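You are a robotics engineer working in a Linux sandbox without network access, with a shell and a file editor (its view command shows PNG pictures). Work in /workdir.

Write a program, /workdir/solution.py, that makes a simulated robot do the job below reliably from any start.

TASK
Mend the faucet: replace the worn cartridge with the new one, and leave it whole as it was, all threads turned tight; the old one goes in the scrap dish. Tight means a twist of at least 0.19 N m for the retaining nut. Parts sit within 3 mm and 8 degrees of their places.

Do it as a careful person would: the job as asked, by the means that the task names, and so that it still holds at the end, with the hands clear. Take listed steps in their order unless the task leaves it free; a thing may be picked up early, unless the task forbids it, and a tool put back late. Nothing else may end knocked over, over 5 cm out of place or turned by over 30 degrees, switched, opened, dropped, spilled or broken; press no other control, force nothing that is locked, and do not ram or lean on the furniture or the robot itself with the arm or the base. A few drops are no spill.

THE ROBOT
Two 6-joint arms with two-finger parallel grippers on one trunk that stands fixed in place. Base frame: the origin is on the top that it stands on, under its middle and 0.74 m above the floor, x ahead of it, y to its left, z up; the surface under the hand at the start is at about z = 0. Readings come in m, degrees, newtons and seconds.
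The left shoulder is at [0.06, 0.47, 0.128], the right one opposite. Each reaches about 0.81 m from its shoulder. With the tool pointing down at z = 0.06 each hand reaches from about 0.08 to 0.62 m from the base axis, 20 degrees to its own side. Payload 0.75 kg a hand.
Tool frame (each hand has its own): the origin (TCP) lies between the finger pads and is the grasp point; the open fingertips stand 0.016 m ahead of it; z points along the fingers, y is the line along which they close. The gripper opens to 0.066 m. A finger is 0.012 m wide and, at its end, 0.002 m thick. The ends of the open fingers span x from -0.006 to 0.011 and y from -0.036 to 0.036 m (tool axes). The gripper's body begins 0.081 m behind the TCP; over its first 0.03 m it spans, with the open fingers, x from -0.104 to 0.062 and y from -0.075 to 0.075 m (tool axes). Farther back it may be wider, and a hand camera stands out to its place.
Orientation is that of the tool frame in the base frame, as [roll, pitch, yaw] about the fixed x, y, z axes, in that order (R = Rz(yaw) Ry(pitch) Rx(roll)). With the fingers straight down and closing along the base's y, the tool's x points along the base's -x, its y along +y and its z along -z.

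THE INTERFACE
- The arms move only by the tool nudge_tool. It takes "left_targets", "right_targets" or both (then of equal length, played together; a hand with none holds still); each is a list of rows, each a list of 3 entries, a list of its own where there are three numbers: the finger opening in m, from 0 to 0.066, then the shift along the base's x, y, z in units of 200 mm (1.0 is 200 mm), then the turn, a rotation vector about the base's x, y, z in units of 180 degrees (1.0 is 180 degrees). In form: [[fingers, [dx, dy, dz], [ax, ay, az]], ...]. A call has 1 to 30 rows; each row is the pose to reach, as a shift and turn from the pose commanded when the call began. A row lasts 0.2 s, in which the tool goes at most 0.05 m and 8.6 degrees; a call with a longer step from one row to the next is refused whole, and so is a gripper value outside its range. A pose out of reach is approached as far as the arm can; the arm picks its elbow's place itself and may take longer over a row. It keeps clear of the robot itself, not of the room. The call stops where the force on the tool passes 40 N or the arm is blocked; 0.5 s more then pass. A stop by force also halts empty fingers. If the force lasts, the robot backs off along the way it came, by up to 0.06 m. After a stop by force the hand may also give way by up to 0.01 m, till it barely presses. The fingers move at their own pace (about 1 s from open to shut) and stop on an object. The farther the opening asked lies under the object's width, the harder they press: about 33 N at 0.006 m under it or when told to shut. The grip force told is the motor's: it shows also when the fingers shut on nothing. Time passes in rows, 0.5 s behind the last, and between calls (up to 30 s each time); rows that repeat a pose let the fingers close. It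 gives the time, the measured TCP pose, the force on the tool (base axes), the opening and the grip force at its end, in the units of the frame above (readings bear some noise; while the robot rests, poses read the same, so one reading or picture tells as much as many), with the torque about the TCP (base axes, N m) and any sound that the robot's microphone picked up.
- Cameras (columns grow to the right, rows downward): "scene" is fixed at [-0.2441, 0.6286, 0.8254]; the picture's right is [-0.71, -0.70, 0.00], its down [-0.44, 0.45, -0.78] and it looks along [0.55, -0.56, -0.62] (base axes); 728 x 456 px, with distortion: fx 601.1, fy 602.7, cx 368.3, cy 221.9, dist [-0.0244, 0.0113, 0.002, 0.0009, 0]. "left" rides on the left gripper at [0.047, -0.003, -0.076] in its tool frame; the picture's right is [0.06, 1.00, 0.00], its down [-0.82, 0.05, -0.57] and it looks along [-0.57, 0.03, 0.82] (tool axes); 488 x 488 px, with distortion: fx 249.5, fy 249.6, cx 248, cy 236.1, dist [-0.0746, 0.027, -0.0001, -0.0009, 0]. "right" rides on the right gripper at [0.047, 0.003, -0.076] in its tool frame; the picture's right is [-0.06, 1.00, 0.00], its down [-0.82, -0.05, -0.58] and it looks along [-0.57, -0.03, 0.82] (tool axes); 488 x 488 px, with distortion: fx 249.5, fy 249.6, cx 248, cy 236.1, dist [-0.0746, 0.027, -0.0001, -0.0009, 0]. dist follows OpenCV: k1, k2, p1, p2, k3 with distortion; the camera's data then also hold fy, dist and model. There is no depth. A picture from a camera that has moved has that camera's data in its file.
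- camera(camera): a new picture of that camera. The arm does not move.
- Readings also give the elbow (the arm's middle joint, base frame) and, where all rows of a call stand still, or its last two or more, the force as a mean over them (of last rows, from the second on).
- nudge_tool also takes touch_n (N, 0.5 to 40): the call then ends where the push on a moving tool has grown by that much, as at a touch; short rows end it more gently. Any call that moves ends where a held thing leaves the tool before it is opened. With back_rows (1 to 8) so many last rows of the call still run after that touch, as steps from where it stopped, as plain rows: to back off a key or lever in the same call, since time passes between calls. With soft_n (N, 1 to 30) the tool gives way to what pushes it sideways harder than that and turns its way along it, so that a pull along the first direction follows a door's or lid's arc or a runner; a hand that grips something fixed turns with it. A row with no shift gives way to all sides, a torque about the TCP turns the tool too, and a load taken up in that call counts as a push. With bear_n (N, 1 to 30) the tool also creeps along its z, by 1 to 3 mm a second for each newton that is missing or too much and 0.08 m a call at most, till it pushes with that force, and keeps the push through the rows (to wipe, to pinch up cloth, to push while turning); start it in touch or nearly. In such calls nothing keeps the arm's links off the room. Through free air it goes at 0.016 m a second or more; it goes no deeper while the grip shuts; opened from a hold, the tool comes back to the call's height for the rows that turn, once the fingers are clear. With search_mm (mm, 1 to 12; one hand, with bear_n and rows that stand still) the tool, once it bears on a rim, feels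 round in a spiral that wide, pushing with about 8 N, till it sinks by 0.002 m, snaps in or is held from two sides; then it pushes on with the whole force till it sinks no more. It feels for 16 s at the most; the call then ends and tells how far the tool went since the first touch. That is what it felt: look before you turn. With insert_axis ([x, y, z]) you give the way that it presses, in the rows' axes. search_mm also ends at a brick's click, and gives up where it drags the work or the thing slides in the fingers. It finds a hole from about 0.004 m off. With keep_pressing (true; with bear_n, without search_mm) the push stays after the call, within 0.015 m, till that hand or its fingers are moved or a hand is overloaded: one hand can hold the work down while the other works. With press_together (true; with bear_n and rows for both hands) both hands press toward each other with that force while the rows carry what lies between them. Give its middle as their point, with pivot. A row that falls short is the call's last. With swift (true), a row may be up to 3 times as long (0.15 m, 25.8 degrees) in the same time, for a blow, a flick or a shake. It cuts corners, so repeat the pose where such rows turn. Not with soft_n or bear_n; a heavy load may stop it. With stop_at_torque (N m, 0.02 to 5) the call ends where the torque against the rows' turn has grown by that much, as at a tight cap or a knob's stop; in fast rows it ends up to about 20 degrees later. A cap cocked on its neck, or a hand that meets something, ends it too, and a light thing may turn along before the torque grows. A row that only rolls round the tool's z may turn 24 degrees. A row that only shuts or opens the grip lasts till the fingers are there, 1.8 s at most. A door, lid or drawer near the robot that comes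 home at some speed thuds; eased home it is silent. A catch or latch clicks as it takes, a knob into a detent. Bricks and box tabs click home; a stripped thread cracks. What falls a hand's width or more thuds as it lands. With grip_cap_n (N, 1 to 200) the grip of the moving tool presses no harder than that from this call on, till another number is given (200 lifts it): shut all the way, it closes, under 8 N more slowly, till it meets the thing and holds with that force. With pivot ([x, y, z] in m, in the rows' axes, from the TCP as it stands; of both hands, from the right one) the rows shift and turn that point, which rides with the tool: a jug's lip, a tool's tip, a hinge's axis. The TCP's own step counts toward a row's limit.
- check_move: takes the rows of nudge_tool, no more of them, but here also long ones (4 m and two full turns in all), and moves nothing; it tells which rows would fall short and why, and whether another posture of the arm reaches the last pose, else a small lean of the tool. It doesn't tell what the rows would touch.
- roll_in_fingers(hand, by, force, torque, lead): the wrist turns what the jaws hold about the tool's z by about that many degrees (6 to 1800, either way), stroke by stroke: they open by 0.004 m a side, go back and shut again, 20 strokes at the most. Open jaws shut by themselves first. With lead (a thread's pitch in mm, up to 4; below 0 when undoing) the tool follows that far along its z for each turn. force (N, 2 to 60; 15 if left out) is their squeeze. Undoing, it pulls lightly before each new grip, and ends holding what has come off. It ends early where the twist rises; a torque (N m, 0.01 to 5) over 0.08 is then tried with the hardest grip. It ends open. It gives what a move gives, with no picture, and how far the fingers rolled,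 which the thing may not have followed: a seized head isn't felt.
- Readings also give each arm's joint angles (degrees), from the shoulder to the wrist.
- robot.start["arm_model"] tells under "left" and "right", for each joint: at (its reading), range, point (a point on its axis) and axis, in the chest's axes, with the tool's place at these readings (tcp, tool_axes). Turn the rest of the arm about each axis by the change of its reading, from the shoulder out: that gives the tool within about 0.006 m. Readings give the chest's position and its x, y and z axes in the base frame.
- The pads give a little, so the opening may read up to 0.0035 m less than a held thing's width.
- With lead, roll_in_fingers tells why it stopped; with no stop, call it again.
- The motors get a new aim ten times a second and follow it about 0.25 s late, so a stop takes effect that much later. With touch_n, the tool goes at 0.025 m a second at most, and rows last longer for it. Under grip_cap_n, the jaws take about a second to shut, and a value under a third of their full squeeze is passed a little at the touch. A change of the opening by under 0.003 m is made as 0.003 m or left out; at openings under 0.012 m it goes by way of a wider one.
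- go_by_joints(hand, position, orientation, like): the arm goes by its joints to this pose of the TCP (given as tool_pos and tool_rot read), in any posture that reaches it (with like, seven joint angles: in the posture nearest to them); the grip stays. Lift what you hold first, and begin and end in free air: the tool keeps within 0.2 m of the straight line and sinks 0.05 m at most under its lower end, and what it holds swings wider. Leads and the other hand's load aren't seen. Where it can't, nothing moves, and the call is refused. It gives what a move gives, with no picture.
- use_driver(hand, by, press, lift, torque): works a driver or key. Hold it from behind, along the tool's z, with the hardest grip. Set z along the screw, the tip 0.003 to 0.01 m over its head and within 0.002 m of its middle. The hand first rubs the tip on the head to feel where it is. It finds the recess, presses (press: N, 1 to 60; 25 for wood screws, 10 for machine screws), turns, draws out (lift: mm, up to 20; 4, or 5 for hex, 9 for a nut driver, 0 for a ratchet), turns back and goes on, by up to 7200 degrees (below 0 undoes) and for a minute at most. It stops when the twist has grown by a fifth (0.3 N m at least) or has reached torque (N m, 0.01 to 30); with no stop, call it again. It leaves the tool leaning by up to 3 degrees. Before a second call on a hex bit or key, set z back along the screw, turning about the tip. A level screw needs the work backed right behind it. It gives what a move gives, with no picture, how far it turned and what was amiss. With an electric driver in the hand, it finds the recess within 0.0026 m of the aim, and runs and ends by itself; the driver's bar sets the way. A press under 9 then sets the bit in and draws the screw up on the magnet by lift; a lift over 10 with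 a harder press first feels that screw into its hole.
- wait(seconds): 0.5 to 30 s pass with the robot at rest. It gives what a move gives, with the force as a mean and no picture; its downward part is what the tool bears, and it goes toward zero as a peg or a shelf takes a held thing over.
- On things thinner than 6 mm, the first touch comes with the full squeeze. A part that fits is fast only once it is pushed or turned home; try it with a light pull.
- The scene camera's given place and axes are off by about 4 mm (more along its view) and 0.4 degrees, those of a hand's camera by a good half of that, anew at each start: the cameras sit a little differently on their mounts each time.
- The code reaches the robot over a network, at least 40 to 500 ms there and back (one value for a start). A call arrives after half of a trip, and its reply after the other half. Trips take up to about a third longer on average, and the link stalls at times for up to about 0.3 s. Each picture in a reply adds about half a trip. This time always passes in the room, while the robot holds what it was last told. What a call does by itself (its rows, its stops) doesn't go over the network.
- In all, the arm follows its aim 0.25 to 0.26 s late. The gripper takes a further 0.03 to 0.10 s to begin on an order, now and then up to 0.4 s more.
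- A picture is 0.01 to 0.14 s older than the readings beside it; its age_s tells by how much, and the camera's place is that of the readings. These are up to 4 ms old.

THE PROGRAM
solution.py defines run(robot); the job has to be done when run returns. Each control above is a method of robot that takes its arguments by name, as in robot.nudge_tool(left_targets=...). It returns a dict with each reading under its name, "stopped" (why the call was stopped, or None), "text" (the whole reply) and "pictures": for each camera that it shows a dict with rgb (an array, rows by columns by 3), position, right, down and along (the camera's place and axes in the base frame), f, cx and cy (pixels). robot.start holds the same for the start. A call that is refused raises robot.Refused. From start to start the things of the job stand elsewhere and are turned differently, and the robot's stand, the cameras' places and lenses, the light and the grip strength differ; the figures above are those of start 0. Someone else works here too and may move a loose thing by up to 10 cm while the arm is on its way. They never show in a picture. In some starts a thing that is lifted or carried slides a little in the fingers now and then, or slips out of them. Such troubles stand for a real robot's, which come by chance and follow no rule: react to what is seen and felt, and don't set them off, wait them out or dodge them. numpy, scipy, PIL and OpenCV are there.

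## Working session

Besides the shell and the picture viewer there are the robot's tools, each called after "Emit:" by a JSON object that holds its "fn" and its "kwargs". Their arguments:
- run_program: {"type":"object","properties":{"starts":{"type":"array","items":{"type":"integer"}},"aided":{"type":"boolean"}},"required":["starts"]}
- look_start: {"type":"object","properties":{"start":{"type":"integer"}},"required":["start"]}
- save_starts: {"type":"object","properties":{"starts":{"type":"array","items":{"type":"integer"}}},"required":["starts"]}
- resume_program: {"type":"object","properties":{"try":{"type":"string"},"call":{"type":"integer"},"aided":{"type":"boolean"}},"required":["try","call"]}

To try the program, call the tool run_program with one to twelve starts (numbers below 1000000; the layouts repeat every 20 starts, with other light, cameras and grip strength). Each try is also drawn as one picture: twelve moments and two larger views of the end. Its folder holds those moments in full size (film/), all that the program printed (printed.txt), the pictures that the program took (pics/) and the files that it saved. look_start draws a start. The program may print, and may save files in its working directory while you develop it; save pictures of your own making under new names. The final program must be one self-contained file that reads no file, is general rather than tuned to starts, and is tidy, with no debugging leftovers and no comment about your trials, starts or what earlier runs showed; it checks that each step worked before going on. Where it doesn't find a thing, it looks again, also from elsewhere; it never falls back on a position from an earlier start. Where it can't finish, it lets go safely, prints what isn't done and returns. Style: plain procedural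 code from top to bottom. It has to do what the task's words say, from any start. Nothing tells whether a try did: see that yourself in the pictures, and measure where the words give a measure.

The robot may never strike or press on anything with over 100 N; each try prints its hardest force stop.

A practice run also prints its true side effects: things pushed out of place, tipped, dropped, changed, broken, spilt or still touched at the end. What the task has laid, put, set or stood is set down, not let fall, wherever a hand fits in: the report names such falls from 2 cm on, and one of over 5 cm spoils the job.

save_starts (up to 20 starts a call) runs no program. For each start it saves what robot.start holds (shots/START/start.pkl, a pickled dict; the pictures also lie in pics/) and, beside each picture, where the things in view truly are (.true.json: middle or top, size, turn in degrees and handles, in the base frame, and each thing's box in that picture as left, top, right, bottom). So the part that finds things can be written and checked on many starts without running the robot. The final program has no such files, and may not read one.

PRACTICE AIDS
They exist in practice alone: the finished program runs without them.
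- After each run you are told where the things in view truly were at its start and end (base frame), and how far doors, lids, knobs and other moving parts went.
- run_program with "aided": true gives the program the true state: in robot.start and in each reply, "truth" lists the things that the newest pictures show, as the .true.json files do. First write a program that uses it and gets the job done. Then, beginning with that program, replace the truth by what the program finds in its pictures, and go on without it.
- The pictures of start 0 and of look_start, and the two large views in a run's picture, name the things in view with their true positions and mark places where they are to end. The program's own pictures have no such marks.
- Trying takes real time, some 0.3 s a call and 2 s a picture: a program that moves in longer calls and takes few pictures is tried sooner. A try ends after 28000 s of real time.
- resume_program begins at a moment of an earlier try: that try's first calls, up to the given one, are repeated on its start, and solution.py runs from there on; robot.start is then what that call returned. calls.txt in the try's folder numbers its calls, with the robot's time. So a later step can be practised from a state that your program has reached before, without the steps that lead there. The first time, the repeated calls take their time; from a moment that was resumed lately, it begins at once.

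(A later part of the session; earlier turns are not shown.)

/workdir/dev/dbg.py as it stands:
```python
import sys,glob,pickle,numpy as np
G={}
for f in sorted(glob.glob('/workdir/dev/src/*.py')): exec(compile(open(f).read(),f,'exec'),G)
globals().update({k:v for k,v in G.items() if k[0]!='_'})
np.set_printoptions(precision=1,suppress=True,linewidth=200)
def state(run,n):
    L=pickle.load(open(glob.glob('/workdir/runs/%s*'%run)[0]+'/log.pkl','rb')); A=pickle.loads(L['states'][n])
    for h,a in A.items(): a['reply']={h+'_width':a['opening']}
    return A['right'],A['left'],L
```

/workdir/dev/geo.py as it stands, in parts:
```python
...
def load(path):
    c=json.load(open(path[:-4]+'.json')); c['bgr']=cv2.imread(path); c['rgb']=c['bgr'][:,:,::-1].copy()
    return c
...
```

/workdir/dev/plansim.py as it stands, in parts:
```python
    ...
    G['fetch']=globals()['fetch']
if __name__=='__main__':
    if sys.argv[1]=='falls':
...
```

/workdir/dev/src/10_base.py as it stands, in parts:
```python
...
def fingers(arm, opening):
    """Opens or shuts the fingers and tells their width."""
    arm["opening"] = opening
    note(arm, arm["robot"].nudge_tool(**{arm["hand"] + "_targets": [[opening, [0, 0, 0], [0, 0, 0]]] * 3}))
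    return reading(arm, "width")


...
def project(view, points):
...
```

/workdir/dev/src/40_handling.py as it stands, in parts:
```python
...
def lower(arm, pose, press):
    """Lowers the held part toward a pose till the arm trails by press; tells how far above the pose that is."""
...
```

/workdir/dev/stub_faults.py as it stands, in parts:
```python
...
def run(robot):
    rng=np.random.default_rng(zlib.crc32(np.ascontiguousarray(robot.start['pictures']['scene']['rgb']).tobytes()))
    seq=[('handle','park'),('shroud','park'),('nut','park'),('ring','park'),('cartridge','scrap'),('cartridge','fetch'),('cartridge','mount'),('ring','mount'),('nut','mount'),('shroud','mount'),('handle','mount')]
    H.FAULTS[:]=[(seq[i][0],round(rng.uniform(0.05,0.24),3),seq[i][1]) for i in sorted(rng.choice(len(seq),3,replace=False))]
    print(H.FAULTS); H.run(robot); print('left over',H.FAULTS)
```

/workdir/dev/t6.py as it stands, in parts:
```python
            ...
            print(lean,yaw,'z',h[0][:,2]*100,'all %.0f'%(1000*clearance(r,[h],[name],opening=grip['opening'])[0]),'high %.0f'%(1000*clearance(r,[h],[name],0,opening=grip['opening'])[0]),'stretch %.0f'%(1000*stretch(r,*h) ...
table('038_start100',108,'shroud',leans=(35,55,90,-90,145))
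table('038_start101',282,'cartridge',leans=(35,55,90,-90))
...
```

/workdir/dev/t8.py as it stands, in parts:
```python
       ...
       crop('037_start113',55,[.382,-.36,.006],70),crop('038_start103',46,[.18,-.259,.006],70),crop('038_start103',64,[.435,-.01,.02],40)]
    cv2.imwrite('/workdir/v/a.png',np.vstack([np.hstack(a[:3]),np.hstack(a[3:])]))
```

```bash
cd /workdir; cat > dev/lg.sh <<'EOF'
#!/bin/bash
# lg.sh RUN FROM TO
awk -v a=$2 -v b=$3 '$1+0>=a && $1+0<=b' /workdir/runs/$1*/log.txt | grep -v "travel\|lift_clear\|fingers(0\.\|free_hand\|lower(" | sed 's/ F\[.*w / w /; s/  */ /g' | cut -c1-${4:-140}
EOF
chmod +x dev/lg.sh; dev/lg.sh 039_start100 76 260 | head -70
```

```text
 78 search(shroud) right
 86 scan#16 v[28, 29, 30] 40 0.30 [ 196. -195.3 1.6] y0.0 t[0. 0.] 0.5s
 86 scan#17 v[28, 29, 30] 40 0.40 [ 215.2 -192.5 19.7] y46.3 t[-18.2 -21.8] 3.2s
 86 scan#18 v[28, 29, 30] 48 0.42 [ 72.8 -149.3 31.6] y-71.8 t[ 17.9 -54.4] 6.3s
 86 scan#19 v[28, 29, 30] 40 0.27 [ 251.7 -108.6 66.1] y180.0 t[0. 0.] 0.2s
 86 search(shroud) right
 106 scan#20 v[32, 38, 39] 40 0.08 [ 62.8 -572.2 1.6] y0.0 t[0. 0.] 0.6s
 106 scan#21 v[32, 38, 39] 40 0.10 [ 44.6 -524.4 13.9] y159.3 t[24. -5.8] 0.8s
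 106 scan#22 v[32, 38, 39] 48 0.11 [ 34.6 -542.7 31.6] y33.6 t[47.7 31.7] 1.3s
 106 scan#23 v[32, 38, 39] 40 0.06 [ 57.1 -459.8 35.6] y180.0 t[0. 0.] 0.2s
 106 scan#24 v[38, 39, 32] 40 0.10 [ 49.9 -286.3 1.6] y0.0 t[0. 0.] 0.2s
 106 scan#25 v[38, 39, 32] 40 0.18 [ 57.9 -288.8 19.4] y-113.9 t[ 8.6 22.8] 0.8s
 106 scan#26 v[38, 39, 32] 48 0.22 [ 26.1 -276.7 31.6] y81.6 t[ 8.3 56.7] 1.4s
 106 scan#27 v[38, 39, 32] 40 0.12 [ 54.5 -276.6 35.6] y180.0 t[0. 0.] 0.2s
 106 scan#28 v[38, 39, 37] 40 0.18 [ -12.8 -108.9 1.6] y0.0 t[0. 0.] 0.4s
 106 scan#29 v[38, 39, 37] 40 0.22 [ 26.9 -135.7 16.3] y-151.5 t[26.3 10.4] 0.8s
 106 scan#30 v[38, 39, 37] 48 0.23 [ 34.5 -184.2 31.6] y-163.7 t[-55. -16.1] 1.4s
 106 scan#31 v[38, 39, 37] 40 0.21 [ -12.9 -108.8 35.6] y180.0 t[0. 0.] 0.2s
 106 scan#32 v[37, 38, 36] 40 0.21 [16.6 -3.4 1.6] y0.0 t[0. 0.] 0.3s
 106 scan#33 v[37, 38, 36] 40 0.56 [53.1 -9.9 2.2] y-1.7 t[-38.3 8.5] 0.7s
 106 scan#34 v[37, 38, 36] 48 0.37 [ 19. -55.1 31.6] y-103.2 t[-13.1 -55.8] 1.2s
 106 scan#35 v[37, 38, 36] 40 0.26 [ 61.9 -37.8 35.6] y180.0 t[0. 0.] 0.1s
 106 scan#36 v[37, 38, 36] 40 0.20 [-32.4 151.1 1.6] y0.0 t[0. 0.] 0.1s
 106 scan#37 v[37, 38, 36] 40 0.25 [-19. 155.1 14.7] y57.3 t[-18.2 -17.7] 0.7s
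 106 scan#38 v[37, 38, 36] 48 0.31 [59.9 69.5 31.6] y23.1 t[52.7 22.5] 1.3s
 106 scan#39 v[37, 38, 36] 40 0.21 [-19.9 80.8 35.6] y180.0 t[0. 0.] 0.2s
 106 scan#40 v[32, 39, 33] 40 0.15 [ 157.8 -429. 1.6] y0.0 t[0. 0.] 0.3s
 106 scan#41 v[32, 39, 33] 40 0.16 [ 220.3 -426.4 19.2] y-159.2 t[25.6 14.8] 1.0s
 106 scan#42 v[32, 39, 33] 48 0.19 [ 215. -429.4 31.6] y9.4 t[56.5 9.4] 1.9s
 106 scan#43 v[32, 39, 33] 40 0.16 [ 150.6 -434.7 35.6] y180.0 t[0. 0.] 0.2s
 106 scan#44 v[32, 39, 33] 40 0.13 [ 216.5 -316.9 1.6] y0.0 t[0. 0.] 0.2s
 106 scan#45 v[32, 39, 33] 40 0.18 [ 182.4 -370.7 11.4] y-47.8 t[-21.6 21.1] 0.9s
 106 scan#46 v[32, 39, 33] 48 0.28 [ 195.8 -294.3 31.6] y-2.2 t[57.3 -2.2] 1.7s
 106 scan#47 v[32, 39, 33] 40 0.16 [ 216.1 -316. 35.6] y180.0 t[0. 0.] 0.2s
 106 scan#48 v[38, 39, 36] 40 0.26 [ 219.1 -192.9 1.6] y0.0 t[0. 0.] 0.1s
 106 scan#49 v[38, 39, 36] 40 0.33 [ 207.9 -184.7 15.4] y154.4 t[ 21.9 -13.7] 0.8s
 106 scan#50 v[38, 39, 36] 48 0.45 [ 196.7 -211.6 31.6] y83.4 t[ 6.6 56.9] 1.6s
 106 scan#51 v[38, 39, 36] 40 0.24 [ 201.2 -200.6 35.6] y180.0 t[0. 0.] 0.2s
 106 scan#52 v[37, 36, 38] 40 0.44 [218.3 -84.8 132.6] y0.0 t[0. 0.] 0.2s
 106 scan#53 v[37, 36, 38] 40 0.54 [219.3 -67. 135.7] y78.5 t[ -1.7 -31.7] 1.4s
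 106 scan#54 v[37, 36, 38] 48 0.36 [140.2 -5.5 62.1] y-153.0 t[-51. -26.] 1.7s
 106 scan#55 v[37, 36, 38] 40 0.26 [ 63.3 -36.5 35.6] y180.0 t[0. 0.] 0.2s
 106 scan#56 v[37, 36, 38] 40 0.15 [103.8 128.8 1.6] y0.0 t[0. 0.] 0.2s
 106 scan#57 v[37, 36, 38] 40 0.23 [89.6 63.4 20.1] y-148.1 t[28.2 14.5] 0.9s
 106 scan#58 v[37, 36, 38] 48 0.34 [213.9 57.5 62.1] y-145.5 t[-47.2 -32.5] 1.6s
 106 scan#59 v[37, 36, 38] 40 0.23 [187.2 77.8 66.1] y180.0 t[0. 0.] 0.1s
 106 scan#60 v[32, 33, 34] 40 0.16 [ 380.4 -513.8 1.6] y0.0 t[0. 0.] 0.3s
 106 scan#61 v[32, 33, 34] 40 0.56 [ 361.9 -513.7 20.3] y-162.2 t[ 42.3 -15.1] 0.9s
 106 scan#62 v[32, 33, 34] 48 0.28 [ 272.9 -431.2 31.6] y3.4 t[57.2 3.4] 1.8s
 106 scan#63 v[32, 33, 34] 40 0.13 [ 375.7 -483.5 35.6] y180.0 t[0. 0.] 0.2s
 106 scan#64 v[32, 39, 33] 40 0.21 [ 285.1 -348.2 5.6] y0.0 t[0. 0.] 0.2s
 106 scan#65 v[32, 39, 33] 40 0.25 [ 295.4 -340. 16. ] y43.7 t[-18.3 -19.7] 0.9s
 106 scan#66 v[32, 39, 33] 48 0.29 [ 271.2 -406.8 31.6] y-21.4 t[ 53.3 -20.9] 1.8s
 106 scan#67 v[32, 39, 33] 40 0.22 [ 284.9 -347.9 39.6] y180.0 t[0. 0.] 0.1s
 106 scan#68 v[33, 39, 34] 40 0.23 [ 220.2 -191.2 1.6] y0.0 t[0. 0.] 0.1s
 106 scan#69 v[33, 39, 34] 40 0.39 [ 233.1 -194.4 15.3] y-13.2 t[-27. 3.7] 0.8s
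 106 scan#70 v[33, 39, 34] 48 0.30 [ 246.9 -157.7 31.6] y145.4 t[-47.2 32.6] 1.5s
 106 scan#71 v[33, 39, 34] 40 0.24 [ 245.4 -135.4 66.1] y180.0 t[0. 0.] 0.1s
 106 scan#72 v[38, 36, 37] 40 0.44 [218.3 -84.8 132.6] y0.0 t[0. 0.] 0.2s
 106 scan#73 v[38, 36, 37] 40 0.54 [219.3 -67. 135.7] y78.5 t[ -1.7 -31.7] 1.3s
 106 scan#74 v[38, 36, 37] 48 0.28 [276.5 -57.1 31.6] y-156.4 t[-52.5 -23. ] 1.7s
 106 scan#75 v[38, 36, 37] 40 0.26 [243.2 -23.2 66.1] y180.0 t[0. 0.] 0.1s
 106 scan#76 v[37, 36, 38] 40 0.23 [236.5 74.6 1.6] y0.0 t[0. 0.] 0.2s
 106 scan#77 v[37, 36, 38] 40 0.25 [246. 80.8 17.8] y128.8 t[ 20.5 -20.6] 0.9s
 106 scan#78 v[37, 36, 38] 48 0.33 [283.3 161.7 31.6] y-69.8 t[ 19.8 -53.8] 1.6s
 106 scan#79 v[37, 36, 38] 40 0.20 [266.8 196.2 35.6] y180.0 t[0. 0.] 0.1s
 106 scan#80 v[32, 33, 34] 40 0.17 [ 411.4 -548.5 1.6] y0.0 t[0. 0.] 0.1s
 106 scan#81 v[32, 33, 34] 40 0.28 [ 397.8 -513.7 11.9] y-177.5 t[29.2 14.3] 0.8s
 106 scan#82 v[32, 33, 34] 48 0.23 [ 468.4 -509.1 31.6] y-74.0 t[ 15.8 -55.1] 1.6s
 106 scan#83 v[32, 33, 34] 40 0.16 [ 427.1 -521.2 35.6] y180.0 t[0. 0.] 0.2s
```

```bash
cd /workdir; dev/lg.sh 039_start102 70 260 | head -75
```

```text
 71 fit#13 v[24, 25] 48 1.23 [148.6 -66.8 0.5] y-83.9 t[0. 0.] d [-0.4 -0.1 0. ] -0.0
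 71 fit#14 v[24, 25] 136 0.90 [149. -66.5 0.5] y-83.9 t[0. 0.] d [0.1 0.2 0. ] -0.0
 71 SIGHT faucet ['shroud'] 2 True 0.84
 71 settle([149. -66.5 149.5] y-83.9 t[0. 0.]) -> [149.6 -67. 149.8] y-84.0 t[-0. 0.1] w 66.1
 72 fingers(0) -> 0.058 [149.7 -66.9 149.4] y-84.0 t[-0. 0.1] w 58.0
 73 fit#15 v[26] 80 0.77 [148.9 -66.3 126.9] y-83.9 t[0. 0.] d [-0.1 0.3 0.4] -0.0
 74 H chrome shroud below TCP 5.9 tilt 1 z 0.208 w 58.0 
 74 park() right
 74 set_down([ 260. -180. -0.9] y115.4 t[0. 0.]) right
 75 T chrome shroud [0.293, -0.185, 0.03] -111.0 90 [-0.01, 0.069]
 77 STOP injected slip of the shroud
 77 !! Mishap: the shroud slipped in the fingers.
 80 search(shroud) right
 88 scan#16 v[28, 29, 30] 40 0.33 [148.1 -63. 122.5] y0.0 t[0. 0.] 0.6s
 88 scan#17 v[28, 29, 30] 40 0.49 [153.1 -50.9 129.5] y71.6 t[ -7.7 -26.3] 3.7s
 88 scan#18 v[28, 29, 30] 48 0.56 [ 306.8 -194.9 29.1] y157.6 t[-53. 21.9] 5.8s
 88 scan#19 v[28, 29, 30] 40 0.33 [ 183.5 -119.1 63.6] y180.0 t[0. 0.] 0.2s
 88 fetch(shroud) right
 88 pick(shroud) right
 92 fit#20 v[31] 96 0.43 [ 304.7 -197.6 29.1] y160.9 t[-54.1 18.8] d [-2.2 -2.6 0. ] 3.3
 92 SIGHT shroud 1 True 0.43
 94 T chrome shroud [0.291, -0.192, 0.03] -109.0 90 [-0.01, 0.069]
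 95 T chrome shroud [0.291, -0.194, 0.03] -109.0 90 [-0.009, 0.068]
 95 fit#21 v[31, 32] 96 0.29 [ 304.6 -198.2 30.5] y159.7 t[-53.7 19.9] d [-0.1 -0.6 1.5] -1.2
 95 SIGHT shroud 2 False 0.29
 95 !! Mishap: the shroud isn't between the fingers.
 96 T chrome shroud [0.292, -0.191, 0.03] -109.0 90 [-0.011, 0.07]
 98 search(shroud) right
 106 scan#22 v[34, 35, 36] 40 0.29 [ 288.3 -195.3 -0.9] y0.0 t[0. 0.] 0.5s
 106 scan#23 v[34, 35, 36] 40 0.38 [ 303. -199.1 19. ] y44.8 t[-24. -21.9] 3.4s
 106 scan#24 v[34, 35, 36] 48 0.49 [ 305.7 -199.8 29.1] y159.4 t[-53.6 20.1] 5.7s
 106 scan#25 v[34, 35, 36] 40 0.34 [ 419.4 -115.3 33.1] y180.0 t[0. 0.] 0.2s
 106 search(shroud) right
 126 scan#26 v[38, 44, 45] 40 0.08 [ 44.7 -526.9 -0.9] y0.0 t[0. 0.] 0.4s
 126 scan#27 v[38, 44, 45] 40 0.09 [ 59.5 -555.4 10.9] y112.9 t[ 12.5 -28.7] 0.8s
 126 scan#28 v[38, 44, 45] 48 0.13 [ 60.3 -527.3 29.1] y0.3 t[57.3 0.3] 1.3s
 126 scan#29 v[38, 44, 45] 40 0.07 [ 47.1 -525.3 33.1] y180.0 t[0. 0.] 0.2s
 126 scan#30 v[44, 45, 38] 40 0.12 [ 44.6 -294.2 -0.9] y0.0 t[0. 0.] 0.2s
 126 scan#31 v[44, 45, 38] 40 0.16 [ 52.8 -272.7 14.1] y-100.2 t[ 9.8 30.9] 1.0s
 126 scan#32 v[44, 45, 38] 48 0.22 [ 59.3 -294.1 29.1] y-6.8 t[56.9 -6.7] 1.4s
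 126 scan#33 v[44, 45, 38] 40 0.12 [ 42.1 -292.6 33.1] y180.0 t[0. 0.] 0.2s
 126 scan#34 v[44, 45, 43] 40 0.15 [ 35.4 -116.8 -0.9] y0.0 t[0. 0.] 0.3s
 126 scan#35 v[44, 45, 43] 40 0.22 [ 26.4 -107.8 13.6] y139.5 t[ 20.7 -16.8] 0.7s
 126 scan#36 v[44, 45, 43] 48 0.31 [ 44.9 -137.7 29.1] y-17.6 t[ 54.6 -17.3] 1.4s
 126 scan#37 v[44, 45, 43] 40 0.11 [ 56.8 -203. 33.1] y180.0 t[0. 0.] 0.1s
 126 scan#38 v[43, 44, 42] 40 0.26 [ 26.7 -19.3 -0.9] y0.0 t[0. 0.] 0.2s
 126 scan#39 v[43, 44, 42] 40 0.46 [ 39.1 -21.1 18.8] y165.9 t[ 25.3 -12.1] 0.9s
 126 scan#40 v[43, 44, 42] 48 0.33 [ 7.8 -35.4 29.1] y-7.6 t[56.8 -7.6] 2.1s
 126 scan#41 v[43, 44, 42] 40 0.27 [ 41.1 -16.6 33.1] y180.0 t[0. 0.] 0.2s
 126 scan#42 v[43, 44, 42] 40 0.16 [ 7. 84. -0.9] y0.0 t[0. 0.] 0.2s
 126 scan#43 v[43, 44, 42] 40 0.20 [ 8.1 87.5 15.8] y110.5 t[ 10.9 -24.2] 0.9s
 126 scan#44 v[43, 44, 42] 48 0.33 [-56.6 196.4 29.1] y29.8 t[49.7 28.5] 1.3s
 126 scan#45 v[43, 44, 42] 40 0.22 [-18.5 81.1 33.1] y180.0 t[0. 0.] 0.1s
 126 scan#46 v[38, 45, 39] 40 0.15 [ 151.5 -428.6 -0.9] y0.0 t[0. 0.] 0.3s
 126 scan#47 v[38, 45, 39] 40 0.19 [ 219.9 -431.8 10.6] y-128.9 t[17.6 18.2] 0.9s
 126 scan#48 v[38, 45, 39] 48 0.23 [ 208.4 -425.1 29.1] y8.7 t[56.6 8.7] 1.7s
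 126 scan#49 v[38, 45, 39] 40 0.16 [ 142.9 -430.5 33.1] y180.0 t[0. 0.] 0.2s
 126 scan#50 v[38, 45, 39] 40 0.15 [ 151.5 -428.6 -0.9] y0.0 t[0. 0.] 0.2s
 126 scan#51 v[38, 45, 39] 40 0.27 [ 218.9 -342.8 16.6] y-4.7 t[-31.7 -2.6] 1.0s
 126 scan#52 v[38, 45, 39] 48 0.29 [ 195.1 -365.5 29.1] y14.9 t[55.4 14.8] 1.8s
 126 scan#53 v[38, 45, 39] 40 0.16 [ 220.5 -289.4 37.1] y180.0 t[0. 0.] 0.2s
 126 scan#54 v[44, 45, 42] 40 0.13 [ 124.1 -106.3 29.6] y0.0 t[0. 0.] 0.2s
 126 scan#55 v[44, 45, 42] 40 0.30 [ 182.7 -141. 3.2] y-95.8 t[10. 35.2] 0.9s
 126 scan#56 v[44, 45, 42] 48 0.42 [ 197.7 -131.2 29.1] y95.1 t[-5.1 57.1] 1.7s
 126 scan#57 v[44, 45, 42] 40 0.23 [ 184.1 -119.4 63.6] y180.0 t[0. 0.] 0.3s
 126 scan#58 v[43, 42, 44] 40 0.47 [148. -65.7 122.5] y0.0 t[0. 0.] 0.2s
 126 scan#59 v[43, 42, 44] 40 0.59 [148.3 -49.7 115.2] y91.2 t[ 0.5 -31. ] 2.0s
 126 scan#60 v[43, 42, 44] 48 0.38 [172.1 11.8 59.6] y97.8 t[-7.8 56.8] 3.0s
 126 scan#61 v[43, 42, 44] 40 0.29 [177. 26.7 63.6] y180.0 t[0. 0.] 0.3s
 126 scan#62 v[43, 42, 44] 40 0.16 [ 88.6 123.3 -0.9] y0.0 t[0. 0.] 0.3s
 126 scan#63 v[43, 42, 44] 40 0.24 [168.6 56.6 42.1] y155.3 t[ 23.7 -11.5] 1.8s
 126 scan#64 v[43, 42, 44] 48 0.39 [222.2 111.3 29.1] y-81.3 t[ 8.6 -56.6] 4.3s
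 126 scan#65 v[43, 42, 44] 40 0.29 [166.1 64. 63.6] y180.0 t[0. 0.] 0.5s
 126 scan#66 v[38, 39, 40] 40 0.15 [ 374.4 -471.8 -0.9] y0.0 t[0. 0.] 0.7s
 126 scan#67 v[38, 39, 40] 40 0.20 [ 379. -520.1 12.3] y-175.4 t[28.5 -1. ] 2.4s
```

```bash
cd /workdir/dev; cat > t10.py <<'EOF'
from dbg import *
import cv2
def crops(run,name,ks,half=60):
    L=pickle.load(open(glob.glob('/workdir/runs/%s*'%run)[0]+'/log.pkl','rb')); out=[]
    for k in ks:
        v=L['views'][k]; t=[t for n,t in L['views'][min(k+1,len(L['views'])-1)]['truth'].items() if name in n][0]; im=cv2.imdecode(v['jpg'],1)[...,::-1]
        d=np.linalg.norm(t['centre']-v['pos']); half=int(250*0.06/d)
        x,y=np.clip(project(v,np.array(t['centre'])+[0.006,-0.005,0]).astype(int),0,487); im=np.pad(im,((200,200),(200,200),(0,0)))[y+200-half:y+200+half,x+200-half:x+200+half]
        im=(255*(cv2.resize(im,(260,260),interpolation=cv2.INTER_CUBIC)/255)**0.7).astype(np.uint8); out.append(cv2.putText(im,'%s v%d'%(run[-3:],k),(3,14),0,0.45,(0,255,255),1))
    return out
def save(a,cols):
    a=a+[a[0]*0]*(-len(a)%cols); cv2.imwrite('/workdir/v/a.png',np.vstack([np.hstack(a[i:i+cols]) for i in range(0,len(a),cols)]))
if __name__=='__main__':
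    save(crops('039_start100','shroud',[28,29,30,38,39])+crops('039_start102','shroud',[28,29,30,31,32])+crops('038_start100','shroud',[34,35,36,37,38]),5)
EOF
python t10.py
```

```text
(no output)
```

View /workdir/v/a.png

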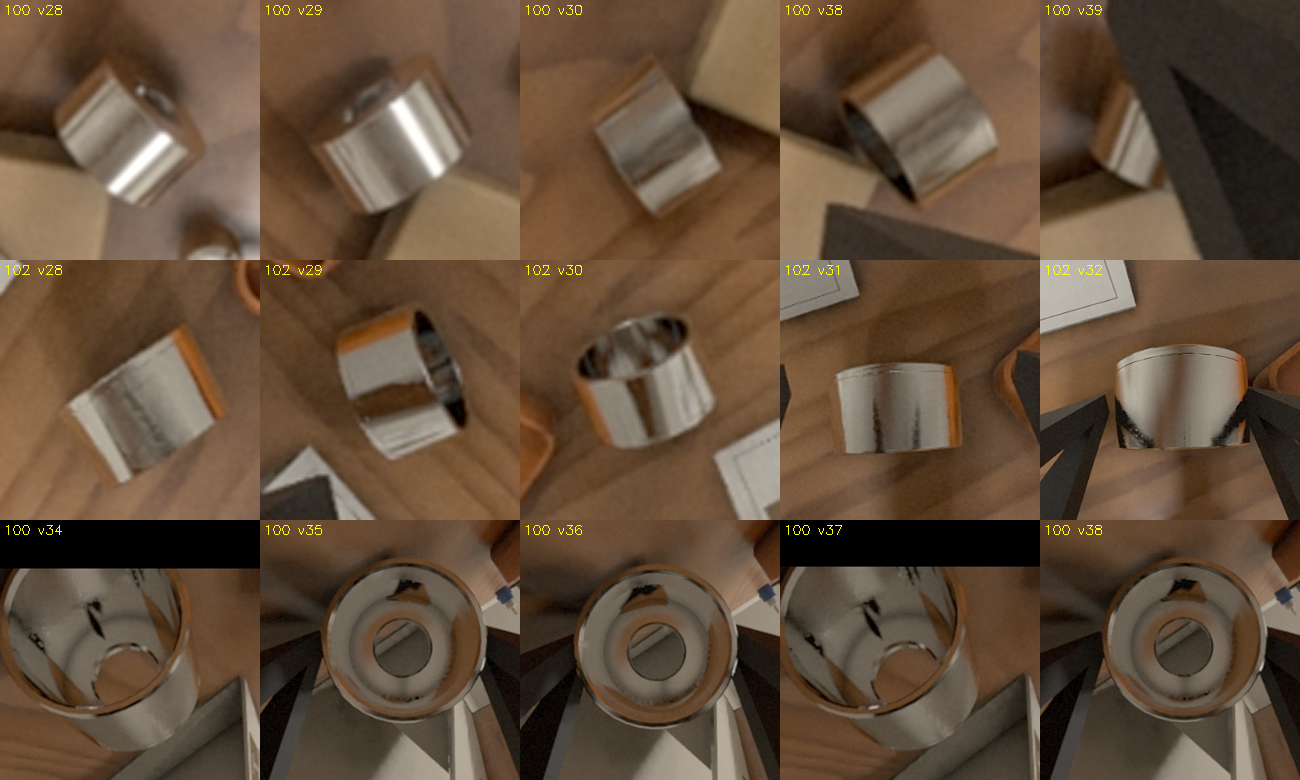

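```bash
cd /workdir/runs; ls -d */ | wc -l; for d in 02[5-9]* 03[0-9]*; do [ -f $d/log.txt ] || continue; n=$(grep -c "" $d/log.txt); s=$(grep "STOP" $d/log.txt | grep -v "injected\|torque\|twist" | head -2 | cut -c1-150); echo "$d $n $(tail -n 14 $d/log.txt | grep -c END) $s"; done | awk 'NF>3 || 1' | grep -c ""; grep -H "STOP" 0[0-3]*/log.txt | grep -v "injected\|torque\|twist" | cut -c1-200
```

```text
95
62
028_start104/log.txt: 318       STOP stopped in row 1 (right hand): the held thing left the tool; the commanded pose is now the measured one
028_start108/log.txt: 125        STOP stopped in row 7 (right hand): the held thing left the tool; the commanded pose is now the measured one
029_start104/log.txt: 302       STOP stopped in row 12 (right hand): the held thing left the tool; the commanded pose is now the measured one
029_start111/log.txt: 338       STOP stopped in row 16 (right hand): the held thing left the tool; the commanded pose is now the measured one
030_start104/log.txt: 314      STOP stopped in row 1 (right hand): the held thing left the tool; the commanded pose is now the measured one
031_start115/log.txt:  57         STOP stopped in row 15 (right hand): the force on the tool passed its limit at 40 N (the readings are from after the stop); the commanded pose is now the measured one
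032_start116/log.txt: 125        STOP stopped in row 11 (right hand): the held thing left the tool; the commanded pose is now the measured one
032_start116/log.txt: 153         STOP stopped in row 14 (right hand): the held thing left the tool; the commanded pose is now the measured one
032_start119/log.txt: 111        STOP stopped in row 11 (right hand): the held thing left the tool; the commanded pose is now the measured one
032_start119/log.txt: 143         STOP stopped in row 15 (right hand): the held thing left the tool; the commanded pose is now the measured one
035_start115/log.txt: 373        STOP stopped in row 1 (right hand): the held thing left the tool; the commanded pose is now the measured one
035_start120/log.txt: 234        STOP stopped in row 7 (right hand): the held thing left the tool; the commanded pose is now the measured one
```

```bash
cd /workdir/runs; for x in 028_start104 028_start108 029_start104 029_start111 030_start104 032_start116 032_start119 035_start115 035_start120; do echo "== $x"; grep -B3 -A7 -m1 "held thing left" $x/log.txt | grep " T \| H \|STOP\|fingers(0)" | cut -c1-100; done
```

```text
== 028_start104
 318       T faucet body [0.22, 0.045, 0.074] -163.0 10 [-0.001, 0.149]
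 318       T new cartridge [0.168, 0.045, 0.155] -164.0 10 [0.11, 0.2]
 318       T pressure ring [0.167, 0.046, 0.156] -164.0 10 [0.149, 0.164]
 318       STOP stopped in row 1 (right hand): the held thing left the tool; the commanded pose is n
 319       T faucet body [0.22, 0.043, 0.073] -163.0 9 [-0.001, 0.147]
 319       T new cartridge [0.168, 0.042, 0.154] -164.0 9 [0.109, 0.199]
 319       T pressure ring [0.168, 0.043, 0.156] -164.0 9 [0.149, 0.163]
 319       H retaining nut below TCP 11.5 tilt 9 z 0.13 w 0.0 SLID
 320       T faucet body [0.223, 0.033, 0.065] -164.0 0 [0.0, 0.129]
 320       T new cartridge [0.175, 0.019, 0.147] -165.0 0 [0.105, 0.189]
== 028_start108
 125        T retaining nut [0.347, -0.142, 0.017] 28.0 0 [0.0, 0.033]
 125        STOP stopped in row 7 (right hand): the held thing left the tool; the commanded pose is 
== 029_start104
 302       T new cartridge [0.168, 0.039, 0.154] -161.0 9 [0.109, 0.199]
 302       T pressure ring [0.168, 0.04, 0.156] -160.0 9 [0.149, 0.163]
 302       H retaining nut below TCP 5.6 tilt 9 z 0.13 w 0.0 SLID
 302       STOP stopped in row 12 (right hand): the held thing left the tool; the commanded pose is 
 303       T faucet body [0.214, 0.042, 0.065] -169.0 0 [0.0, 0.13]
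 303       T new cartridge [0.165, 0.034, 0.147] -168.0 0 [0.105, 0.19]
 303       T pressure ring [0.164, 0.035, 0.149] -167.0 0 [0.145, 0.154]
 303       H retaining nut below TCP 29.4 tilt 0 z 0.128 w 0.0 SLID
 304       T pressure ring [0.165, 0.033, 0.149] -167.0 0 [0.145, 0.153]
== 029_start111
 338       T faucet body [0.202, -0.088, 0.069] -54.0 5 [-0.001, 0.139]
 338       T new cartridge [0.225, -0.132, 0.151] -53.0 5 [0.108, 0.195]
 338       T pressure ring [0.225, -0.132, 0.153] -67.0 5 [0.147, 0.159]
 338       STOP stopped in row 16 (right hand): the held thing left the tool; the commanded pose is 
 340       T faucet body [0.207, -0.09, 0.065] -57.0 0 [0.0, 0.129]
 340       T new cartridge [0.234, -0.132, 0.147] -56.0 0 [0.105, 0.189]
 340       T pressure ring [0.234, -0.132, 0.149] -70.0 0 [0.145, 0.153]
 341       T faucet body [0.225, -0.078, 0.078] -57.0 17 [-0.002, 0.159]
 341       T new cartridge [0.273, -0.106, 0.157] -58.0 17 [0.111, 0.204]
== 030_start104
 314      T new cartridge [0.167, 0.043, 0.155] -162.0 10 [0.11, 0.2]
 314      T pressure ring [0.167, 0.044, 0.156] -161.0 10 [0.149, 0.164]
 314      H retaining nut below TCP 3.9 tilt 10 z 0.13 w 0.0 SLID
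 314      STOP stopped in row 1 (right hand): the held thing left the tool; the commanded pose is no
 315      T faucet body [0.219, 0.045, 0.074] -163.0 11 [-0.002, 0.15]
 315      T new cartridge [0.167, 0.046, 0.155] -162.0 11 [0.11, 0.2]
 315      T pressure ring [0.166, 0.047, 0.157] -161.0 11 [0.149, 0.165]
== 032_start116
 125        T pressure ring [0.183, -0.094, 0.149] -139.0 0 [0.145, 0.153]
 125        H retaining nut below TCP 62.8 tilt 0 z 0.128 w 0.0 
 125        T worn cartridge [0.183, -0.094, 0.147] -139.0 0 [0.105, 0.189]
 125        STOP stopped in row 11 (right hand): the held thing left the tool; the commanded pose is
== 032_start119
 111        T pressure ring [0.262, -0.156, 0.149] -76.0 0 [0.145, 0.153]
 111        H retaining nut below TCP 64.6 tilt 0 z 0.128 w 0.0 
 111        T worn cartridge [0.261, -0.155, 0.147] -78.0 0 [0.105, 0.189]
 111        STOP stopped in row 11 (right hand): the held thing left the tool; the commanded pose is
== 035_start115
 373        H chrome shroud below TCP 42.8 tilt 0 z 0.0 w 0.0 SLID
 373        STOP stopped in row 1 (right hand): the held thing left the tool; the commanded pose is 
== 035_start120
 234        T new cartridge [0.31, -0.007, 0.042] -65.0 0 [0.0, 0.084]
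 234        STOP stopped in row 7 (right hand): the held thing left the tool; the commanded pose is 
```

```bash
cd /workdir; ls; ls dev dev/src; wc -l dev/src/*.py; ls runs | tail -20
```

```text
dev
pics
runs
shots
solution.py
start0
v
dev:
__pycache__
core.py
crop.py
dbg.py
ed.py
exp.py
f0.txt
f1.txt
fitarm.py
geo.py
hand.pkl
harness.py
hist.py
l0.pkl
lab.py
lay.py
lg.sh
load.py
mont.py
ortho.py
plansim.py
prof.pkl
prof.py
prof2.py
prof3.py
s0.pkl
s1.pkl
sfm.py
show.py
spy.py
src
src_v1
src_v2
src_v3
stub.py
stub_faults.py
t1.py
t10.py
t2.py
t3.py
t4.py
t5.py
t6.py
t7.py
t8.py
t9.py
tcal.py
tmp.pkl
track.py
track2.py
track3.py
track4.py
vis.py
walls.py

dev/src:
10_base.py
20_vision.py
25_things.py
30_travel.py
35_seeing.py
40_handling.py
45_nut.py
50_job.py
  355 dev/src/10_base.py
   85 dev/src/20_vision.py
  136 dev/src/25_things.py
   98 dev/src/30_travel.py
  131 dev/src/35_seeing.py
  174 dev/src/40_handling.py
   91 dev/src/45_nut.py
  166 dev/src/50_job.py
 1236 total
036_start124
036_start125
036_start126
036_start127
036_start128
036_start129
037_start105
037_start106
037_start113
037_start118
038_start100
038_start101
038_start102
038_start103
039_start100
039_start101
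039_start102
039_start103
039_start130
039_start131
```

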